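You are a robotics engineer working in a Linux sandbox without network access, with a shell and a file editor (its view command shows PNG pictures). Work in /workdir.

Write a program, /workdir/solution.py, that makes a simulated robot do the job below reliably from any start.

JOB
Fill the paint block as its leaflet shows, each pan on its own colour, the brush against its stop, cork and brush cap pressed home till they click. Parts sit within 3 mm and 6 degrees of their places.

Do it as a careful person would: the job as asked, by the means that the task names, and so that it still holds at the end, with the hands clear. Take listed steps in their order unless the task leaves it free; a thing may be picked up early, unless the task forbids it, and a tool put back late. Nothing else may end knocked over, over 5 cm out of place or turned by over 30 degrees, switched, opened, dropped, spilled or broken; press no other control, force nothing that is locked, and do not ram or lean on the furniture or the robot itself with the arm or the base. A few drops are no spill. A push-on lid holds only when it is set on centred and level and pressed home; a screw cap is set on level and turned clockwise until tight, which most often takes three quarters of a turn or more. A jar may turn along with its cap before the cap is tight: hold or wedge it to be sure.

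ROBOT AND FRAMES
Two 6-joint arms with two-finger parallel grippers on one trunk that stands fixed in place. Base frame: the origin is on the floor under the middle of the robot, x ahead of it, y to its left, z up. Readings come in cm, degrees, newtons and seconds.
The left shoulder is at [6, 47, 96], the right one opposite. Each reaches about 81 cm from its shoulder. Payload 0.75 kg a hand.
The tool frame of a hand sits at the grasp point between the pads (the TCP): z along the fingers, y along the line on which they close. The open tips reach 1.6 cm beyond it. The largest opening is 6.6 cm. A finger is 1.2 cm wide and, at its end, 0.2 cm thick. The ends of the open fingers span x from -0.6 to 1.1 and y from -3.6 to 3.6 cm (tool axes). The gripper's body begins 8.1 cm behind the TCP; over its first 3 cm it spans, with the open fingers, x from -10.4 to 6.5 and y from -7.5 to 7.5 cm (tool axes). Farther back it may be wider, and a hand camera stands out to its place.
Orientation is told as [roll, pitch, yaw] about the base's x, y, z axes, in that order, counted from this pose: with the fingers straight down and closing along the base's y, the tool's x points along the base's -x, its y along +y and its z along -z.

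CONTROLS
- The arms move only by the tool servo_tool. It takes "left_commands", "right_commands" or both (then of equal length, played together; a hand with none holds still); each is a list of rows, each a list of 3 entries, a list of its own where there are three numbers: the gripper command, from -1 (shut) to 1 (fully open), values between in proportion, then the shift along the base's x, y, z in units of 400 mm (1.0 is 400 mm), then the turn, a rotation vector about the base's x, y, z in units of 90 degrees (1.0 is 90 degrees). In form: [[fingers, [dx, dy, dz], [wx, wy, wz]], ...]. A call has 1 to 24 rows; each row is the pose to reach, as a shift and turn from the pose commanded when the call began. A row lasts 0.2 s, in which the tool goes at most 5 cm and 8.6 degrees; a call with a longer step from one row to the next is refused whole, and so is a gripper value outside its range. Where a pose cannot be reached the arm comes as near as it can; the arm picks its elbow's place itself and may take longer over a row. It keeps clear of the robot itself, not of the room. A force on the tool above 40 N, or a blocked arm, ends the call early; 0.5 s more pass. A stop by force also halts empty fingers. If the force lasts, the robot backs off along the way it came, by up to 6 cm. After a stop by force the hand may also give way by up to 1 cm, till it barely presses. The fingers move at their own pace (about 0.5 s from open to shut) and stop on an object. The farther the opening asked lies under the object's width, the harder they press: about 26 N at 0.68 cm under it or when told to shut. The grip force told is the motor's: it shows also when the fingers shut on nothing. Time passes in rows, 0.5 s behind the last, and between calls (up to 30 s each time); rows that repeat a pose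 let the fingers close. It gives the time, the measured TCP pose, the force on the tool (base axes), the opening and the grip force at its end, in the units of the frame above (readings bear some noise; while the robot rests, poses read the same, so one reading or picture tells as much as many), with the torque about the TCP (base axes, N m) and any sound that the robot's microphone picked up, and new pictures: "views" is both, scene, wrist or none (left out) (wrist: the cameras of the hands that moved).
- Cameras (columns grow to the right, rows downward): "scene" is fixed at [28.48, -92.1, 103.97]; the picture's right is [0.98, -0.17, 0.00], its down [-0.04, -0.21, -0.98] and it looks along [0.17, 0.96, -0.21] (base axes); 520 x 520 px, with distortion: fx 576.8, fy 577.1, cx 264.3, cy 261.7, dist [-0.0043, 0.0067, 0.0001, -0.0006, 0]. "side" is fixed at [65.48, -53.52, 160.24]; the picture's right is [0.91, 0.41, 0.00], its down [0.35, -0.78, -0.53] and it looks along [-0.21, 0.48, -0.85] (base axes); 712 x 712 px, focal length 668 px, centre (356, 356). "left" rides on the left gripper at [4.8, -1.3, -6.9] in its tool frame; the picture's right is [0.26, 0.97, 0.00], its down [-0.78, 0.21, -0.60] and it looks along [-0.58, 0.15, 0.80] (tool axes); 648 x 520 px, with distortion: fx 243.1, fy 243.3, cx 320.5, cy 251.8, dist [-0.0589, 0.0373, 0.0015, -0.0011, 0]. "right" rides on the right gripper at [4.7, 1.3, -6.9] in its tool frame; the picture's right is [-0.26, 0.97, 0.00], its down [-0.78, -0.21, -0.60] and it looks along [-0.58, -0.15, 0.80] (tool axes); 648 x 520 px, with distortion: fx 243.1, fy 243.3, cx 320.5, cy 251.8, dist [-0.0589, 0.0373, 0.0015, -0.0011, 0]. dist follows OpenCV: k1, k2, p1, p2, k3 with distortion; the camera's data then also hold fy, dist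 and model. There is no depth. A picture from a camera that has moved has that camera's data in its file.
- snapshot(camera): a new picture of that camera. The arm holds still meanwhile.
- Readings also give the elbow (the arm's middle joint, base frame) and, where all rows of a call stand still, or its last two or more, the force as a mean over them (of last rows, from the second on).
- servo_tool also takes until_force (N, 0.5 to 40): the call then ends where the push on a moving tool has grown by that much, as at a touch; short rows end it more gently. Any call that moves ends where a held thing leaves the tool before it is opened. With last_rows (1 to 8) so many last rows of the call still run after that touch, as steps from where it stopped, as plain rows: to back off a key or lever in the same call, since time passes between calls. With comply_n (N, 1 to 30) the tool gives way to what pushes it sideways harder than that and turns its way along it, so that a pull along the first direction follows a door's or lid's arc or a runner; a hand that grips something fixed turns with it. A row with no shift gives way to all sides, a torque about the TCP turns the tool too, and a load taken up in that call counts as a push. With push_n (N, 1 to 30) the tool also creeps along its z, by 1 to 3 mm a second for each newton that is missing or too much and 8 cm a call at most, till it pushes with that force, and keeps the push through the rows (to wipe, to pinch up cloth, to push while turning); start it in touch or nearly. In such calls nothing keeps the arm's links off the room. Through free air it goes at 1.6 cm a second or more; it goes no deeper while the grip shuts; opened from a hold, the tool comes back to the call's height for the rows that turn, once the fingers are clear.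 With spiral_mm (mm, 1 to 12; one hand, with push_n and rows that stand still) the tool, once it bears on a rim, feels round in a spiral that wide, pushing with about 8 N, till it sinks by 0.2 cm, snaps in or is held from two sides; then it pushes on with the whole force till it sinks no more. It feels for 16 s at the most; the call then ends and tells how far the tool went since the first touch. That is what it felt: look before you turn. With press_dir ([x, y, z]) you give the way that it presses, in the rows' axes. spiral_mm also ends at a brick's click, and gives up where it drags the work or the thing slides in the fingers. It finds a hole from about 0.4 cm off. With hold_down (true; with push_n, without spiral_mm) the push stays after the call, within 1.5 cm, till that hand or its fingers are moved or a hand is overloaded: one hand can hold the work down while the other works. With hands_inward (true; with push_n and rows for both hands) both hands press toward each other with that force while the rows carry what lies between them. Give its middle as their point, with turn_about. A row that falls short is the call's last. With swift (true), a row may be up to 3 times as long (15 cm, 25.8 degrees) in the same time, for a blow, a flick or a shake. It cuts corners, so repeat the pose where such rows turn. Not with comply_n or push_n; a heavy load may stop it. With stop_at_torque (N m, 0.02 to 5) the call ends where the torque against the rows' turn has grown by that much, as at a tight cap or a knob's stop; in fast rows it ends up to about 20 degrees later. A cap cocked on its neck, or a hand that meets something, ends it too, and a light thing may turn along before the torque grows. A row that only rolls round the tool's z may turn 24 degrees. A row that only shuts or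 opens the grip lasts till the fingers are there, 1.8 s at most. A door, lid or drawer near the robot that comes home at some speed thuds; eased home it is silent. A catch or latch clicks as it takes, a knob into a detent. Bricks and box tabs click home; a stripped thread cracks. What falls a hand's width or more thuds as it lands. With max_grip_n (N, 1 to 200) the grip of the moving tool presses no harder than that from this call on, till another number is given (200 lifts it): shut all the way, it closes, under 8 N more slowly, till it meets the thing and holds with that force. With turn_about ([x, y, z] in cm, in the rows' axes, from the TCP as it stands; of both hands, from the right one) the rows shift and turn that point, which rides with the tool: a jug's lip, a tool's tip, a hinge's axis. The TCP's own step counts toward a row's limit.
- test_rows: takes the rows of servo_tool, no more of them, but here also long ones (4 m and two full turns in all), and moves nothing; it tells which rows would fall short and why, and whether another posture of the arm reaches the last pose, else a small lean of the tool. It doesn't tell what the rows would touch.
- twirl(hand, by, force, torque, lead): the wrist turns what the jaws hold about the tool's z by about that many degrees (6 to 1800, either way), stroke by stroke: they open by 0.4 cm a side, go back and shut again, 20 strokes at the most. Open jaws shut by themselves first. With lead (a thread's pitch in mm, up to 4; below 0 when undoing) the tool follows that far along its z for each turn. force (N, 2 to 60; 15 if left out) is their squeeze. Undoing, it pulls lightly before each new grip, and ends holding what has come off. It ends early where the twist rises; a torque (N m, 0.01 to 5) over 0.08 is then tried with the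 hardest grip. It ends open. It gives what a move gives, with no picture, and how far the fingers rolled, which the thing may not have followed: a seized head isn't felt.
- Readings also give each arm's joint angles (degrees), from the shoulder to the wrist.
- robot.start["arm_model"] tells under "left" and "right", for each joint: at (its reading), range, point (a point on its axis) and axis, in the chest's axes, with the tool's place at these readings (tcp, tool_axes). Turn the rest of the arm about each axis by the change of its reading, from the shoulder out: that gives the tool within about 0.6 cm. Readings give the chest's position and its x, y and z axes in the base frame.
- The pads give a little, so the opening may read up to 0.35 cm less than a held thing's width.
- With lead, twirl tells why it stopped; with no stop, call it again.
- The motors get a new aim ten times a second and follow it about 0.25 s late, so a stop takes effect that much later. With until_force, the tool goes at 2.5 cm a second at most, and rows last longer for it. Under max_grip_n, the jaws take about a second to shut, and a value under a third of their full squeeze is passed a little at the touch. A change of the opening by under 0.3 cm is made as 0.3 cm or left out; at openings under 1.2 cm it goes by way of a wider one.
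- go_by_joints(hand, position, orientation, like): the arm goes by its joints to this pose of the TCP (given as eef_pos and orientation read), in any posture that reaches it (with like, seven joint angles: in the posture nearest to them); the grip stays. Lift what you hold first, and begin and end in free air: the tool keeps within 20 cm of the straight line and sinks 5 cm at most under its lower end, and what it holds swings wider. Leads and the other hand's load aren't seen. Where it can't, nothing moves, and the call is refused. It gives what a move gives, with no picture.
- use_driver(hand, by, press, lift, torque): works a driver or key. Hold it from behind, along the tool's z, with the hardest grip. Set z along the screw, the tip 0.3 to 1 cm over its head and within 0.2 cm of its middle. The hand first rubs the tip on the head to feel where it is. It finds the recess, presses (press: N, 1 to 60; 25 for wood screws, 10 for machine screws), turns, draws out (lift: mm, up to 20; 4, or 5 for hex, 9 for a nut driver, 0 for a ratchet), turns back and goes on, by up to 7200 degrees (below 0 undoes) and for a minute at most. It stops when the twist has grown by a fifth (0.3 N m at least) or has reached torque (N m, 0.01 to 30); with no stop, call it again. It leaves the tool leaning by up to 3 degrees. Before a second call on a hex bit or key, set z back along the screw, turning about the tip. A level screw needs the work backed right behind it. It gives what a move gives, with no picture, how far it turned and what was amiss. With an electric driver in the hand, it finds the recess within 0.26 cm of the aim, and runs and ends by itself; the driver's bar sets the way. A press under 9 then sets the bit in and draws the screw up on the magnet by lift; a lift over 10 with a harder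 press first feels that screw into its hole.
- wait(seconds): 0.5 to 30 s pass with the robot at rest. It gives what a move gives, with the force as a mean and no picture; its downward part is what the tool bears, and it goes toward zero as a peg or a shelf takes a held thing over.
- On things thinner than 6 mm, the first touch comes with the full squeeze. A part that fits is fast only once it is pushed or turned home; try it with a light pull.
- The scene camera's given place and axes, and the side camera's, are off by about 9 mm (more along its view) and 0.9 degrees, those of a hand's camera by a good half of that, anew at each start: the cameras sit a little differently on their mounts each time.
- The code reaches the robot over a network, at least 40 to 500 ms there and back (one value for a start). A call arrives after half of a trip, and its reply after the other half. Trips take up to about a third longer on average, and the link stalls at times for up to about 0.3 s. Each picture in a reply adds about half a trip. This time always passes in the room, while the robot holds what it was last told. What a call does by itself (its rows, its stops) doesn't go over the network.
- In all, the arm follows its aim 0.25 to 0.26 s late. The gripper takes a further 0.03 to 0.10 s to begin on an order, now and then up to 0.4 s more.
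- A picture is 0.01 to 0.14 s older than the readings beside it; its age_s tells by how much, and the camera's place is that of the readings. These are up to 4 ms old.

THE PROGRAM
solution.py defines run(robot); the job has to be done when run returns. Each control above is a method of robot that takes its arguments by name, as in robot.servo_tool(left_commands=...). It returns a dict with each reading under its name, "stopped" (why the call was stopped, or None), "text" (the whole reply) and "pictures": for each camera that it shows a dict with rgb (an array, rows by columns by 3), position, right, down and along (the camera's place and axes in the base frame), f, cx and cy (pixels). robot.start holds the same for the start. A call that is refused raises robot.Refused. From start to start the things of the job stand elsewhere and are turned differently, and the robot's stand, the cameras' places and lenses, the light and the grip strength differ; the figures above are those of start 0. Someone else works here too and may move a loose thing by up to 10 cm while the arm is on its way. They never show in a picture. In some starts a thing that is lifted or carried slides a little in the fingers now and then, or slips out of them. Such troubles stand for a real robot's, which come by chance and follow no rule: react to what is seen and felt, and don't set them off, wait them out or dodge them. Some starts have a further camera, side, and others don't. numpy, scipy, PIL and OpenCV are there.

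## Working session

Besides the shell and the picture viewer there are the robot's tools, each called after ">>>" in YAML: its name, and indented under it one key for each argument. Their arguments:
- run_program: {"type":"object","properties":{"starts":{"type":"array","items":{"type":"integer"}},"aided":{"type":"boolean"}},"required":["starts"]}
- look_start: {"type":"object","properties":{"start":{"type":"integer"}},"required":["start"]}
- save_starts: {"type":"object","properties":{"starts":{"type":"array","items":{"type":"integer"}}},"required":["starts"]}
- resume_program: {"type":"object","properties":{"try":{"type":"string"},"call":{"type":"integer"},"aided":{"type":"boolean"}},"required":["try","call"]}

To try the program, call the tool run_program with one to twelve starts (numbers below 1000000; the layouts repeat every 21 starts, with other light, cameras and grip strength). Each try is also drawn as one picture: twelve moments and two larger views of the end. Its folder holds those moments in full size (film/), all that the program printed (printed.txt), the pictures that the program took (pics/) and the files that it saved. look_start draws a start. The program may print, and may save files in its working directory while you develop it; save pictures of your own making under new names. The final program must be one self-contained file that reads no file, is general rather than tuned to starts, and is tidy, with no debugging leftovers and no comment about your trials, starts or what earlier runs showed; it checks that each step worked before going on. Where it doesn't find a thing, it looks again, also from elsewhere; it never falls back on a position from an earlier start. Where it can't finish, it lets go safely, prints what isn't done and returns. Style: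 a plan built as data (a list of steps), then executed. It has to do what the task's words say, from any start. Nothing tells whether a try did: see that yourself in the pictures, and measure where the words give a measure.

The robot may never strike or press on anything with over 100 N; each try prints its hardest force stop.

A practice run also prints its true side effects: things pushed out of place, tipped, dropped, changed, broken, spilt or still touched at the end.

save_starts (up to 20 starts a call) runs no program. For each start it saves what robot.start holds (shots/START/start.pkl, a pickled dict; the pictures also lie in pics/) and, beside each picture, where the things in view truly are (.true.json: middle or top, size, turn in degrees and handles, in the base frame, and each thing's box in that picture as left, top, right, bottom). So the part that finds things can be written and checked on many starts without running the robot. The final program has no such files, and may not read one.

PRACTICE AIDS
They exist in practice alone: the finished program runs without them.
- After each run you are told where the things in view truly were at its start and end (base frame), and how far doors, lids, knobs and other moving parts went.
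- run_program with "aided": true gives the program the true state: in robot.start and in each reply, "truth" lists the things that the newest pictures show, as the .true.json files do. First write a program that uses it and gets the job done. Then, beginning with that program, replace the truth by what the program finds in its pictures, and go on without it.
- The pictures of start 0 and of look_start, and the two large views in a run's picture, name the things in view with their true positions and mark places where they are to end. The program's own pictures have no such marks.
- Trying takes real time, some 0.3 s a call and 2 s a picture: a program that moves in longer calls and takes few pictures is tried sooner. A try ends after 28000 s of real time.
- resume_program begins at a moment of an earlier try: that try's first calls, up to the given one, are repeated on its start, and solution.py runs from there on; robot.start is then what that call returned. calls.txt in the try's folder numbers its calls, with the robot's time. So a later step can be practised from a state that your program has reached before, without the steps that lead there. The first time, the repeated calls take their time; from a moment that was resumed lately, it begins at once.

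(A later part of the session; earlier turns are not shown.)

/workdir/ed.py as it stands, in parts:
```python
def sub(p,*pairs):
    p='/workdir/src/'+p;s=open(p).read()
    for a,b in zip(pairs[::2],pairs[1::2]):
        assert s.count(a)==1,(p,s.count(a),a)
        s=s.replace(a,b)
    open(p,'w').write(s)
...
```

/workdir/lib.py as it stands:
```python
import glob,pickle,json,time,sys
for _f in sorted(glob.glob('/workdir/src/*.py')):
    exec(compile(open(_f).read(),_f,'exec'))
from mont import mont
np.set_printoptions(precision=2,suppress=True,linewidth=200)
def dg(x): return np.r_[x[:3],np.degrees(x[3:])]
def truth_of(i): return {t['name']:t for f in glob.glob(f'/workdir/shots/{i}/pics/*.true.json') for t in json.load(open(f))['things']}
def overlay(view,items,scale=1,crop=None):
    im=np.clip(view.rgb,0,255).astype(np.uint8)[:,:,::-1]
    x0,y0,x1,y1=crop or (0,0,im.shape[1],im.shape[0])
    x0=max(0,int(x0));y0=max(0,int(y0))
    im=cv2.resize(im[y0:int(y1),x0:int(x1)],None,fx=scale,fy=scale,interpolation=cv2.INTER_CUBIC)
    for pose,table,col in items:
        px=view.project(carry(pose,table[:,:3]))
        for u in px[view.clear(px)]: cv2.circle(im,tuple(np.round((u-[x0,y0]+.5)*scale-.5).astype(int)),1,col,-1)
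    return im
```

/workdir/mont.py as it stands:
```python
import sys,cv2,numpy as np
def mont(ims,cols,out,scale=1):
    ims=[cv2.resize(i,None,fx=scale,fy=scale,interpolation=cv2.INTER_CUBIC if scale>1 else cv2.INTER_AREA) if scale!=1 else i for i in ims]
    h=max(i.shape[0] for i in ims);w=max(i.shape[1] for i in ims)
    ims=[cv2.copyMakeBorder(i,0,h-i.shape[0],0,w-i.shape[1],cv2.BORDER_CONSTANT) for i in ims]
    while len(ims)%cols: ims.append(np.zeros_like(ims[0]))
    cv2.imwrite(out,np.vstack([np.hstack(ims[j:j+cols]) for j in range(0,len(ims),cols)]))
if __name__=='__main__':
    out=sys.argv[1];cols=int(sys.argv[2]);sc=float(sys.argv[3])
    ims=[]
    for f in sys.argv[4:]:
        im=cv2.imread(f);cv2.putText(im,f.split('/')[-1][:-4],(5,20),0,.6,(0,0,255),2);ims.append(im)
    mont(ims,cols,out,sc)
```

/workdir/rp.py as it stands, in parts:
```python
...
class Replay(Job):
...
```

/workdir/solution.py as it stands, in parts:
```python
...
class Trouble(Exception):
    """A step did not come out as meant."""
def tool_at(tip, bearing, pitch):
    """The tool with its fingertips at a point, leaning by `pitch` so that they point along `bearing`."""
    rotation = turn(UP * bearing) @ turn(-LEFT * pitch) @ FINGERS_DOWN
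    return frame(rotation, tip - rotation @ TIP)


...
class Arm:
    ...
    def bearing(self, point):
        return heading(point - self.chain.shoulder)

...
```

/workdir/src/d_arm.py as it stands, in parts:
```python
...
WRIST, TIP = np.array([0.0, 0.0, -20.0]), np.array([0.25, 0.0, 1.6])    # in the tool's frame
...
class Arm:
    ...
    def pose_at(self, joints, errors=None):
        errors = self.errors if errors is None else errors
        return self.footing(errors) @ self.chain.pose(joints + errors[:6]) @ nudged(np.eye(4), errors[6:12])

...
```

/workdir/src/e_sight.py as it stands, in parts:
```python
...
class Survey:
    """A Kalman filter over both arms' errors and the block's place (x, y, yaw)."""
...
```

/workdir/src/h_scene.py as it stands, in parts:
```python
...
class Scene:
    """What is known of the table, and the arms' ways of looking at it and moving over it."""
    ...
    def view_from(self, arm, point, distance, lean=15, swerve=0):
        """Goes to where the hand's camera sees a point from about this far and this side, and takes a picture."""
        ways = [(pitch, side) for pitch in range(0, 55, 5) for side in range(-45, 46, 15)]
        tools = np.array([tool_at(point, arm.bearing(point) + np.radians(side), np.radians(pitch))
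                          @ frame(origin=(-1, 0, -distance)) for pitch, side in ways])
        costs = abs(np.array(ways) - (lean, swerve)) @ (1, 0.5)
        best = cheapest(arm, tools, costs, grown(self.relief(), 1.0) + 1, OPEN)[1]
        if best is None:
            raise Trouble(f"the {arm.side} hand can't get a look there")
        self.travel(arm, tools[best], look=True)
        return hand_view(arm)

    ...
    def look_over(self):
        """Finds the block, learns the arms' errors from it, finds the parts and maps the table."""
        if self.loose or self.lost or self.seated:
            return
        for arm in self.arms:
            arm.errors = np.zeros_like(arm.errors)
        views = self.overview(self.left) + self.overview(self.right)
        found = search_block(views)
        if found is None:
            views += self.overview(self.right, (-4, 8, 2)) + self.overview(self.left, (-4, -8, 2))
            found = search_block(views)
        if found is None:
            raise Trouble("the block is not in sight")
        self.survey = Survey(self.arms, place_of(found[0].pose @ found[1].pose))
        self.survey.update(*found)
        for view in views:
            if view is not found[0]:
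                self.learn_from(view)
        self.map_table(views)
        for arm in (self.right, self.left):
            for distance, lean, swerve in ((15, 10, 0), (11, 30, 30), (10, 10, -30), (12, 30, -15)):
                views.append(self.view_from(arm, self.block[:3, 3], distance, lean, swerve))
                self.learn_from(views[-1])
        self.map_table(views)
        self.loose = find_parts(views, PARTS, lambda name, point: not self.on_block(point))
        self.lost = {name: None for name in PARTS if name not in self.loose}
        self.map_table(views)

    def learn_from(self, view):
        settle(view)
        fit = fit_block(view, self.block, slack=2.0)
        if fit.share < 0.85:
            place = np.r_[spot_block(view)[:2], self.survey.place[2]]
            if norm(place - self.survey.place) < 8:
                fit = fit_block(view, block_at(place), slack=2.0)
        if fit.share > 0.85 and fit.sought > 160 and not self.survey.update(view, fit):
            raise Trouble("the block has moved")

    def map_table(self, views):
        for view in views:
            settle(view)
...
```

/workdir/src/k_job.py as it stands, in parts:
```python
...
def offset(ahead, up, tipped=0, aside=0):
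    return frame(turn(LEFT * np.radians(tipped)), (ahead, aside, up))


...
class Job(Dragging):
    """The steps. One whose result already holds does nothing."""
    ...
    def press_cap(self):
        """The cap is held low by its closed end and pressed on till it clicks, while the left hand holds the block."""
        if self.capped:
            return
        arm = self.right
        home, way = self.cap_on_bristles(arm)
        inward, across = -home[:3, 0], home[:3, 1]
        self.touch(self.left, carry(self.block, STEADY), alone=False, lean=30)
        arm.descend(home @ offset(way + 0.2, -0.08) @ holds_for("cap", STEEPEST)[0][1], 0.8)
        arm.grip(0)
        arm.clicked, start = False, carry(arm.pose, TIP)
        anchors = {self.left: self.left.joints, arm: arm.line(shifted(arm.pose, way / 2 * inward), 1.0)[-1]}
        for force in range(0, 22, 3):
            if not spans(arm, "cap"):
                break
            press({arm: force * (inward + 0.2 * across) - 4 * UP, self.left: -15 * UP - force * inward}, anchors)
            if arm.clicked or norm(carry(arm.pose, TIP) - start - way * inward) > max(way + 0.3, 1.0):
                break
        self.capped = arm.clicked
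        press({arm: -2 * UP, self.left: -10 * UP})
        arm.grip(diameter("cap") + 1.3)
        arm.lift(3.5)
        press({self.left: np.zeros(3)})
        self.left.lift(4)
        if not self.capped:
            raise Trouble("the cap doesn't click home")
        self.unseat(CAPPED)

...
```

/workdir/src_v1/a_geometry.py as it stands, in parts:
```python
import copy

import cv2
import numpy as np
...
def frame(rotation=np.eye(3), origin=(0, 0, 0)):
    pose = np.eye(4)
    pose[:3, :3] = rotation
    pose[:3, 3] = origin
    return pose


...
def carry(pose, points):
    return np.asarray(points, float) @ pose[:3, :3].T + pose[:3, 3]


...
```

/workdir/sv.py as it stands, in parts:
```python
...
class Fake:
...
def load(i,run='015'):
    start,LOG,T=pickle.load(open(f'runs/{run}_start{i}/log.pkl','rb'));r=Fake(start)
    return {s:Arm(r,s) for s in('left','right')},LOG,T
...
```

```bash
cd /workdir && cat > q23.py <<'E'
from sv import *
run,i,n0,n1=sys.argv[1],*map(int,sys.argv[2:5])
place,loose,bench,errors,start=pickle.load(open(f'runs/{run}_start{i}/state.pkl','rb'))
M=pickle.load(open(f'runs/{run}_start{i}/moves.pkl','rb'))
j=Job(Fake(start))
for a,e in zip(j.arms,errors):a.errors=e
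for m in M:
    if n0<=m['n']<=n1:
        a=j.left if m['side']=='left' else j.right
        print(m['n'],m['side'],m['by'],'goal',carry(a.pose_at(m['path'][-1]),TIP),'got',carry(a.pose_at(m['q']),TIP),'F',m['F'],m['part'])
E
python q23.py 024 80 195 222
```

```text
195 right ['travel', 'look_at', 'close_look'] goal [39.62 -2.23 78.39] got [39.76 -2.31 78.32] F [-3.1, -3.8, -0.2] None
196 left ['travel', 'touch', 'press_cap'] goal [38.67 12.08 77.1 ] got [38.72 12.25 77.16] F [0.8, 0.2, 2.0] None
197 left ['move', 'reach', 'descend'] goal [38.67 12.08 76.3 ] got [38.73 12.25 76.2 ] F [-1.7, 1.8, 1.3] None
198 left ['move', 'reach', 'descend'] goal [38.67 12.08 75.6 ] got [38.77 12.23 75.73] F [-4.6, 6.5, 6.6] None
199 right ['move', 'reach', 'descend'] goal [39.79 -4.08 76.53] got [39.6  -4.03 76.41] F [4.3, 5.3, -2.3] None
200 right ['move', 'reach', 'descend'] goal [39.79 -4.08 75.73] got [39.52 -4.3  75.5 ] F [-2.5, -3.2, 1.7] None
201 right ['move', 'reach', 'descend'] goal [39.79 -4.08 75.73] got [39.87 -3.93 76.05] F [-0.7, -0.4, -2.0] None
202 right ['grip', 'press_cap', 'act'] goal [39.87 -3.93 76.05] got [39.88 -3.89 76.1 ] F [2.1, 1.8, 0.4] None
205 right ['grip', 'press_cap', 'act'] goal [40.04 -3.14 76.73] got [40.05 -3.14 76.74] F [0.0, -0.1, 0.6] None
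206 right ['lift', 'press_cap', 'act'] goal [40.05 -3.14 80.24] got [40.06 -3.08 80.19] F [0.6, 0.4, -3.0] None
208 left ['lift', 'press_cap', 'act'] goal [38.78 12.25 79.74] got [38.83 12.28 79.71] F [-0.2, 0.2, -3.3] None
209 left ['lift', 'recover', 'act'] goal [38.83 12.28 82.21] got [38.93 12.27 82.2 ] F [0.2, -1.2, -2.3] None
210 right ['lift', 'recover', 'act'] goal [40.06 -3.08 82.69] got [40.21 -2.91 82.62] F [-0.2, 0.0, -3.4] None
211 left ['travel', 'park', 'travel'] goal [30. 36. 92.] got [29.93 35.78 92.03] F [2.0, -1.3, 0.2] None
212 right ['travel', 'look_at', 'close_look'] goal [39.6  -2.24 78.37] got [39.7  -2.29 78.58] F [-2.9, -4.2, 0.5] None
213 left ['travel', 'touch', 'press_cap'] goal [38.69 12.08 77.1 ] got [38.62 12.01 77.18] F [0.7, -0.2, 2.1] None
214 left ['move', 'reach', 'descend'] goal [38.69 12.08 76.3 ] got [38.62 12.11 76.29] F [-1.7, 2.7, 0.9] None
215 left ['move', 'reach', 'descend'] goal [38.69 12.08 75.6 ] got [38.65 12.08 75.71] F [-2.8, 4.1, 3.5] None
216 right ['move', 'reach', 'descend'] goal [39.81 -3.8  76.52] got [39.68 -3.74 76.63] F [4.8, 5.1, -1.6] None
217 right ['move', 'reach', 'descend'] goal [39.81 -3.8  75.72] got [39.82 -3.72 75.84] F [-3.0, -3.0, 1.3] None
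218 right ['grip', 'press_cap', 'act'] goal [39.82 -3.72 75.84] got [39.87 -3.77 75.82] F [-3.6, -4.4, 2.1] None
```

```bash
cd /workdir && cat rp.py; cat q12* | head -40; ls runs/024_start72 runs/024_start72/pics | head -30
```

```text
# offline replay of the look-over from a run's pictures
from sv import *
import os
def pics(run,i):
    out=[]
    for f in sorted(glob.glob(f'runs/{run}_start{i}/pics/*.json')):
        n,side=os.path.basename(f)[:-5].split('_')
        if int(n)>0 and side in('left','right'):out.append((int(n),side,f))
    return out
def loadpic(f):
    d=json.load(open(f));d['rgb']=cv2.imread(f[:-5]+'.png')[:,:,::-1].copy();return d
class Replay(Job):
    def __init__(s,run,i):
        start=pickle.load(open(f'runs/{run}_start{i}/state.pkl','rb'))[4]
        super().__init__(Fake(start));s.pics=pics(run,i)
        s.moves={m['n']:m for m in pickle.load(open(f'runs/{run}_start{i}/moves.pkl','rb'))}
    def travel(s,arm,goal,alone=True,look=False):
        n,side,f=s.pics.pop(0);assert side==arm.side,(n,side)
        d=loadpic(f);arm.reply={'pictures':{side:d},f'{side}_grip_width':6.61}
        arm.joints=arm.chain.posture(View(d).pose@inv(arm.drawn_mount));s.n=n
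    def view_from(s,arm,*a,**k):
        s.travel(arm,None);return hand_view(arm)
if __name__=='__main__':
    run=sys.argv[1]
    up=Survey.update
    def update(s,view,fit):
        d=dg(gap(s.block,view.pose@fit.pose));r=up(s,view,fit);print('  ',view.arm.side,f'{fit.share:.2f}',fit.sought,d,r,np.round(getattr(s,'chi',0),1));return r
    Survey.update=update
    for i in map(int,sys.argv[2:]):
        print(i);j=Replay(run,i);t=time.time()
        if os.environ.get('FAST'):
            import builtins;Job.map_table=lambda *a:None;globals()['find_parts']=lambda *a:{}
            Scene.look_over.__globals__['find_parts']=lambda *a:{}
        j.look_over();print(j.survey.place*[1,1,57.3],time.time()-t)
        for a in j.arms:e=a.errors;print('    ',np.degrees(e[:6]).round(1),dg(e[6:12]).round(2),dg(e[12:]).round(2),dg(gap(a.drawn_mount,a.mount)))
from rp import *
import lib,multiprocessing as mp
cv2.setNumThreads(1)
def one(a):
    run,i=a
    j=Replay(run,i);M=[]
    fl=lib.fit_lying
    def spy(v,n,p,s):
        f=fl(v,n,p,s);M.append((n,f.merit,f.share,f.world));return f
    lib.fit_lying=spy
    try:j.look_over()
    except Exception as e:return f'{run} {i} ERR {e!r}'
    finally:lib.fit_lying=fl
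    old=pickle.load(open(f'runs/{run}_start{i}/state.pkl','rb'))[1];s=f'{run} {i} lost {list(j.lost)}'
    for n in PARTS:
        if n in RODS and n in j.loose and n in old:
            P=j.loose[n];d=dg(gap(old[n],P))
            near=sorted([m for k,m,sh,w in M if k==n and norm(w[:2,3]-P[:2,3])<1.5 and (n=='cap' or w[:3,0]@P[:3,0]>0)],reverse=True)[:4]
            far=sorted([m for k,m,sh,w in M if k==n and not(norm(w[:2,3]-P[:2,3])<1.5 and (n=='cap' or w[:3,0]@P[:3,0]>0))],reverse=True)[:2]
            s+=f' | {n} d{d[[0,1,2,5]]} z{P[2,3]:.2f} near{np.array(near)} far{np.array(far)}'
        elif n in j.loose and n in old and norm(old[n][:2,3]-j.loose[n][:2,3])>.7:s+=f' DIFF {n}'
    return s
if __name__=='__main__':
    A=[('017',i) for i in(23,24,26,27,28,33)]+[('019',i) for i in(2,6)]
    with mp.Pool(2) as p:
        for r in p.imap(one,A):print(r,flush=True)
runs/024_start72:
calls.txt
dev.txt
film
film.png
keep.pkl
moves.pkl
pics
printed.txt
solution.py
state.pkl

runs/024_start72/pics:
000_left.json
000_left.png
000_right.json
000_right.png
000_scene.json
000_scene.png
000_side.json
000_side.png
002_left.json
002_left.png
004_left.json
004_left.png
005_left.json
005_left.png
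007_left.json
007_left.png
010_right.json
```

```bash
cd /workdir && cat > q24.py <<'E'
from rp import *
import lib,multiprocessing as mp
cv2.setNumThreads(1)
def one(a):
    run,i=a
    j=Replay(run,i);out=[]
    lf=Scene.learn_from;up=Survey.update;fb=lib.fit_block;last=[None]
    def fit_block(*a,**k):
        last[0]=fb(*a,**k);return last[0]
    def learn(s,v):
        lf(s,v);out.append(f'{last[0].share:.2f}/{last[0].sought}')
    lib.fit_block=fit_block;Scene.learn_from=learn;Scene.map_table=lambda *a:None;lib.find_parts=lambda *a:{}
    try:j.look_over()
    except Exception as e:out.append(repr(e))
    Scene.learn_from=lf;lib.fit_block=fb
    return f'{run} {i} '+' '.join(out[-8:])
if __name__=='__main__':
    A=[('024',i) for i in range(72,83)]+[('022',i) for i in range(50,62)]+[('023',i) for i in range(62,71)]
    with mp.Pool(2) as p:
        for r in p.imap(one,A):print(r,flush=True)
E
time python q24.py
```

```text
024 72 0.98/440 0.96/397 0.98/388 0.96/383 0.98/414 0.96/403 0.98/383 0.98/409
024 73 0.98/452 0.97/399 1.00/412 0.96/428 0.97/392 0.96/386 0.97/384 0.97/389
024 74 0.98/419 0.98/392 0.98/375 0.99/373 0.98/410 0.98/372 0.98/392 0.98/405
024 75 0.97/416 0.98/389 0.97/380 0.97/401 0.98/425 0.99/388 0.96/390 0.98/404
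024 76 0.98/441 0.97/397 0.97/391 0.97/389 0.98/403 0.97/400 0.98/390 0.98/395
024 77 0.97/419 0.98/404 0.99/380 0.97/384 0.96/408 0.96/374 0.96/394 0.97/400
024 78 0.96/440 0.98/382 0.99/379 0.97/395 0.97/410 0.96/402 0.98/398 0.97/404
024 79 0.98/439 0.96/395 0.99/383 0.96/383 0.98/397 0.95/383 0.94/386 0.98/386
024 80 0.97/415 0.97/382 0.97/373 0.98/387 0.98/431 0.97/383 0.97/379 0.98/406
024 81 0.98/424 0.97/414 0.96/384 0.98/399 0.96/410 0.97/371 0.97/404 0.95/394
024 82 0.97/437 0.97/385 0.99/408 0.97/403 0.99/437 0.97/372 0.98/386 0.98/401
022 50 0.98/441 0.95/397 0.99/408 0.97/389 0.98/406 0.95/406 0.96/386 0.98/398
022 51 0.98/440 0.96/397 0.98/391 0.97/386 0.98/408 0.96/374 0.97/365 0.98/397
022 52 0.99/448 0.95/394 0.99/407 0.97/383 0.98/399 0.95/390 0.98/382 0.97/391
022 53 0.99/422 0.98/387 0.99/377 0.99/368 0.98/416 0.98/380 0.97/394 0.97/413
022 54 0.97/414 0.98/388 0.97/373 0.97/402 0.98/417 0.97/378 0.96/365 0.98/397
022 55 0.98/437 0.98/396 0.98/386 0.97/386 0.98/402 0.97/399 0.98/372 0.97/392
022 56 0.98/410 0.97/398 0.98/376 0.98/372 0.96/392 0.97/358 0.96/389 0.97/387
022 57 0.98/439 0.97/389 0.98/378 0.97/402 0.97/405 0.96/368 0.98/362 0.97/383
022 58 0.97/439 0.97/393 0.98/403 0.97/388 0.97/396 0.96/391 0.96/381 0.97/386
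022 59 0.97/418 0.97/395 0.98/374 0.96/397 0.99/428 0.98/383 0.97/382 0.98/405
022 60 0.98/422 0.98/413 0.98/385 0.98/398 0.97/416 0.96/383 0.96/404 0.96/393
022 61 0.98/436 0.98/383 0.98/409 0.97/399 0.99/431 0.98/382 0.97/383 0.98/400
023 62 0.98/444 0.97/400 0.99/393 0.96/409 0.99/413 0.97/375 0.98/373 0.98/389
023 63 0.96/433 0.97/388 0.99/403 0.98/404 0.98/422 0.96/408 0.98/395 0.98/406
023 64 0.95/419 0.97/386 0.98/366 0.97/405 0.98/428 0.97/411 0.97/405 0.97/414
023 65 0.95/417 0.97/391 0.96/392 0.97/405 1.00/435 0.96/386 0.96/394 0.98/401
023 66 0.98/417 0.97/384 0.97/372 0.98/398 0.98/428 0.97/406 0.97/401 0.98/410
023 67 0.96/412 0.96/393 0.96/402 0.97/411 0.98/428 0.97/403 0.97/406 0.98/408
023 68 0.97/417 0.98/401 0.98/383 0.97/403 0.98/414 0.98/381 0.96/371 0.97/395
023 69 0.98/429 0.96/398 0.99/388 0.97/404 0.99/417 0.95/374 0.98/382 0.98/396
023 70 0.97/425 0.97/391 0.99/390 0.96/386 0.97/411 0.95/411 0.98/391 0.98/403
real	2m3.700s
user	3m38.247s
sys	0m4.850s
```

```bash
cd /workdir && python - <<'E'
from ed import *
sub('h_scene.py','''        ways = [(pitch, side) for pitch in range(0, 55, 5) for side in range(-45, 46, 15)]
        tools = np.array([tool_at(point, arm.bearing(point) + np.radians(side), np.radians(pitch))
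                          @ frame(origin=(-1, 0, -distance)) for pitch, side in ways])
        costs = abs(np.array(ways) - (lean, swerve)) @ (1, 0.5)
''','''        ways = list(product(range(0, 55, 5), range(-45, 46, 15), distance + np.arange(0, 17, 4)))
        tools = np.array([tool_at(point, arm.bearing(point) + np.radians(side), np.radians(pitch))
                          @ frame(origin=(-1, 0, -back)) for pitch, side, back in ways])
        costs = abs(np.array(ways) - (lean, swerve, distance)) @ (1, 0.5, 10)
''','''                self.learn_from(views[-1])
''','''                if not self.learn_from(views[-1]):
                    raise Trouble("the block has moved")
''','''    def learn_from(self, view):
''','''    def learn_from(self, view):
        """Corrects the arm's errors by the block in a picture. Tells whether the block shows there."""
''','''            raise Trouble("the block has moved")

    def map_table''','''            raise Trouble("the block has moved")
        return fit.loose_share > 0.8

    def map_table''')
sub('a_geometry.py','import copy\n','import copy\nfrom itertools import product\n')
sub('k_job.py','offset(way + 0.2, -0.08)','offset(way + 0.2, -0.18)')
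E
python build.py dev_log.py; python -c "
import solution" ; rm -f dev.txt
```

```text
(no output)
```

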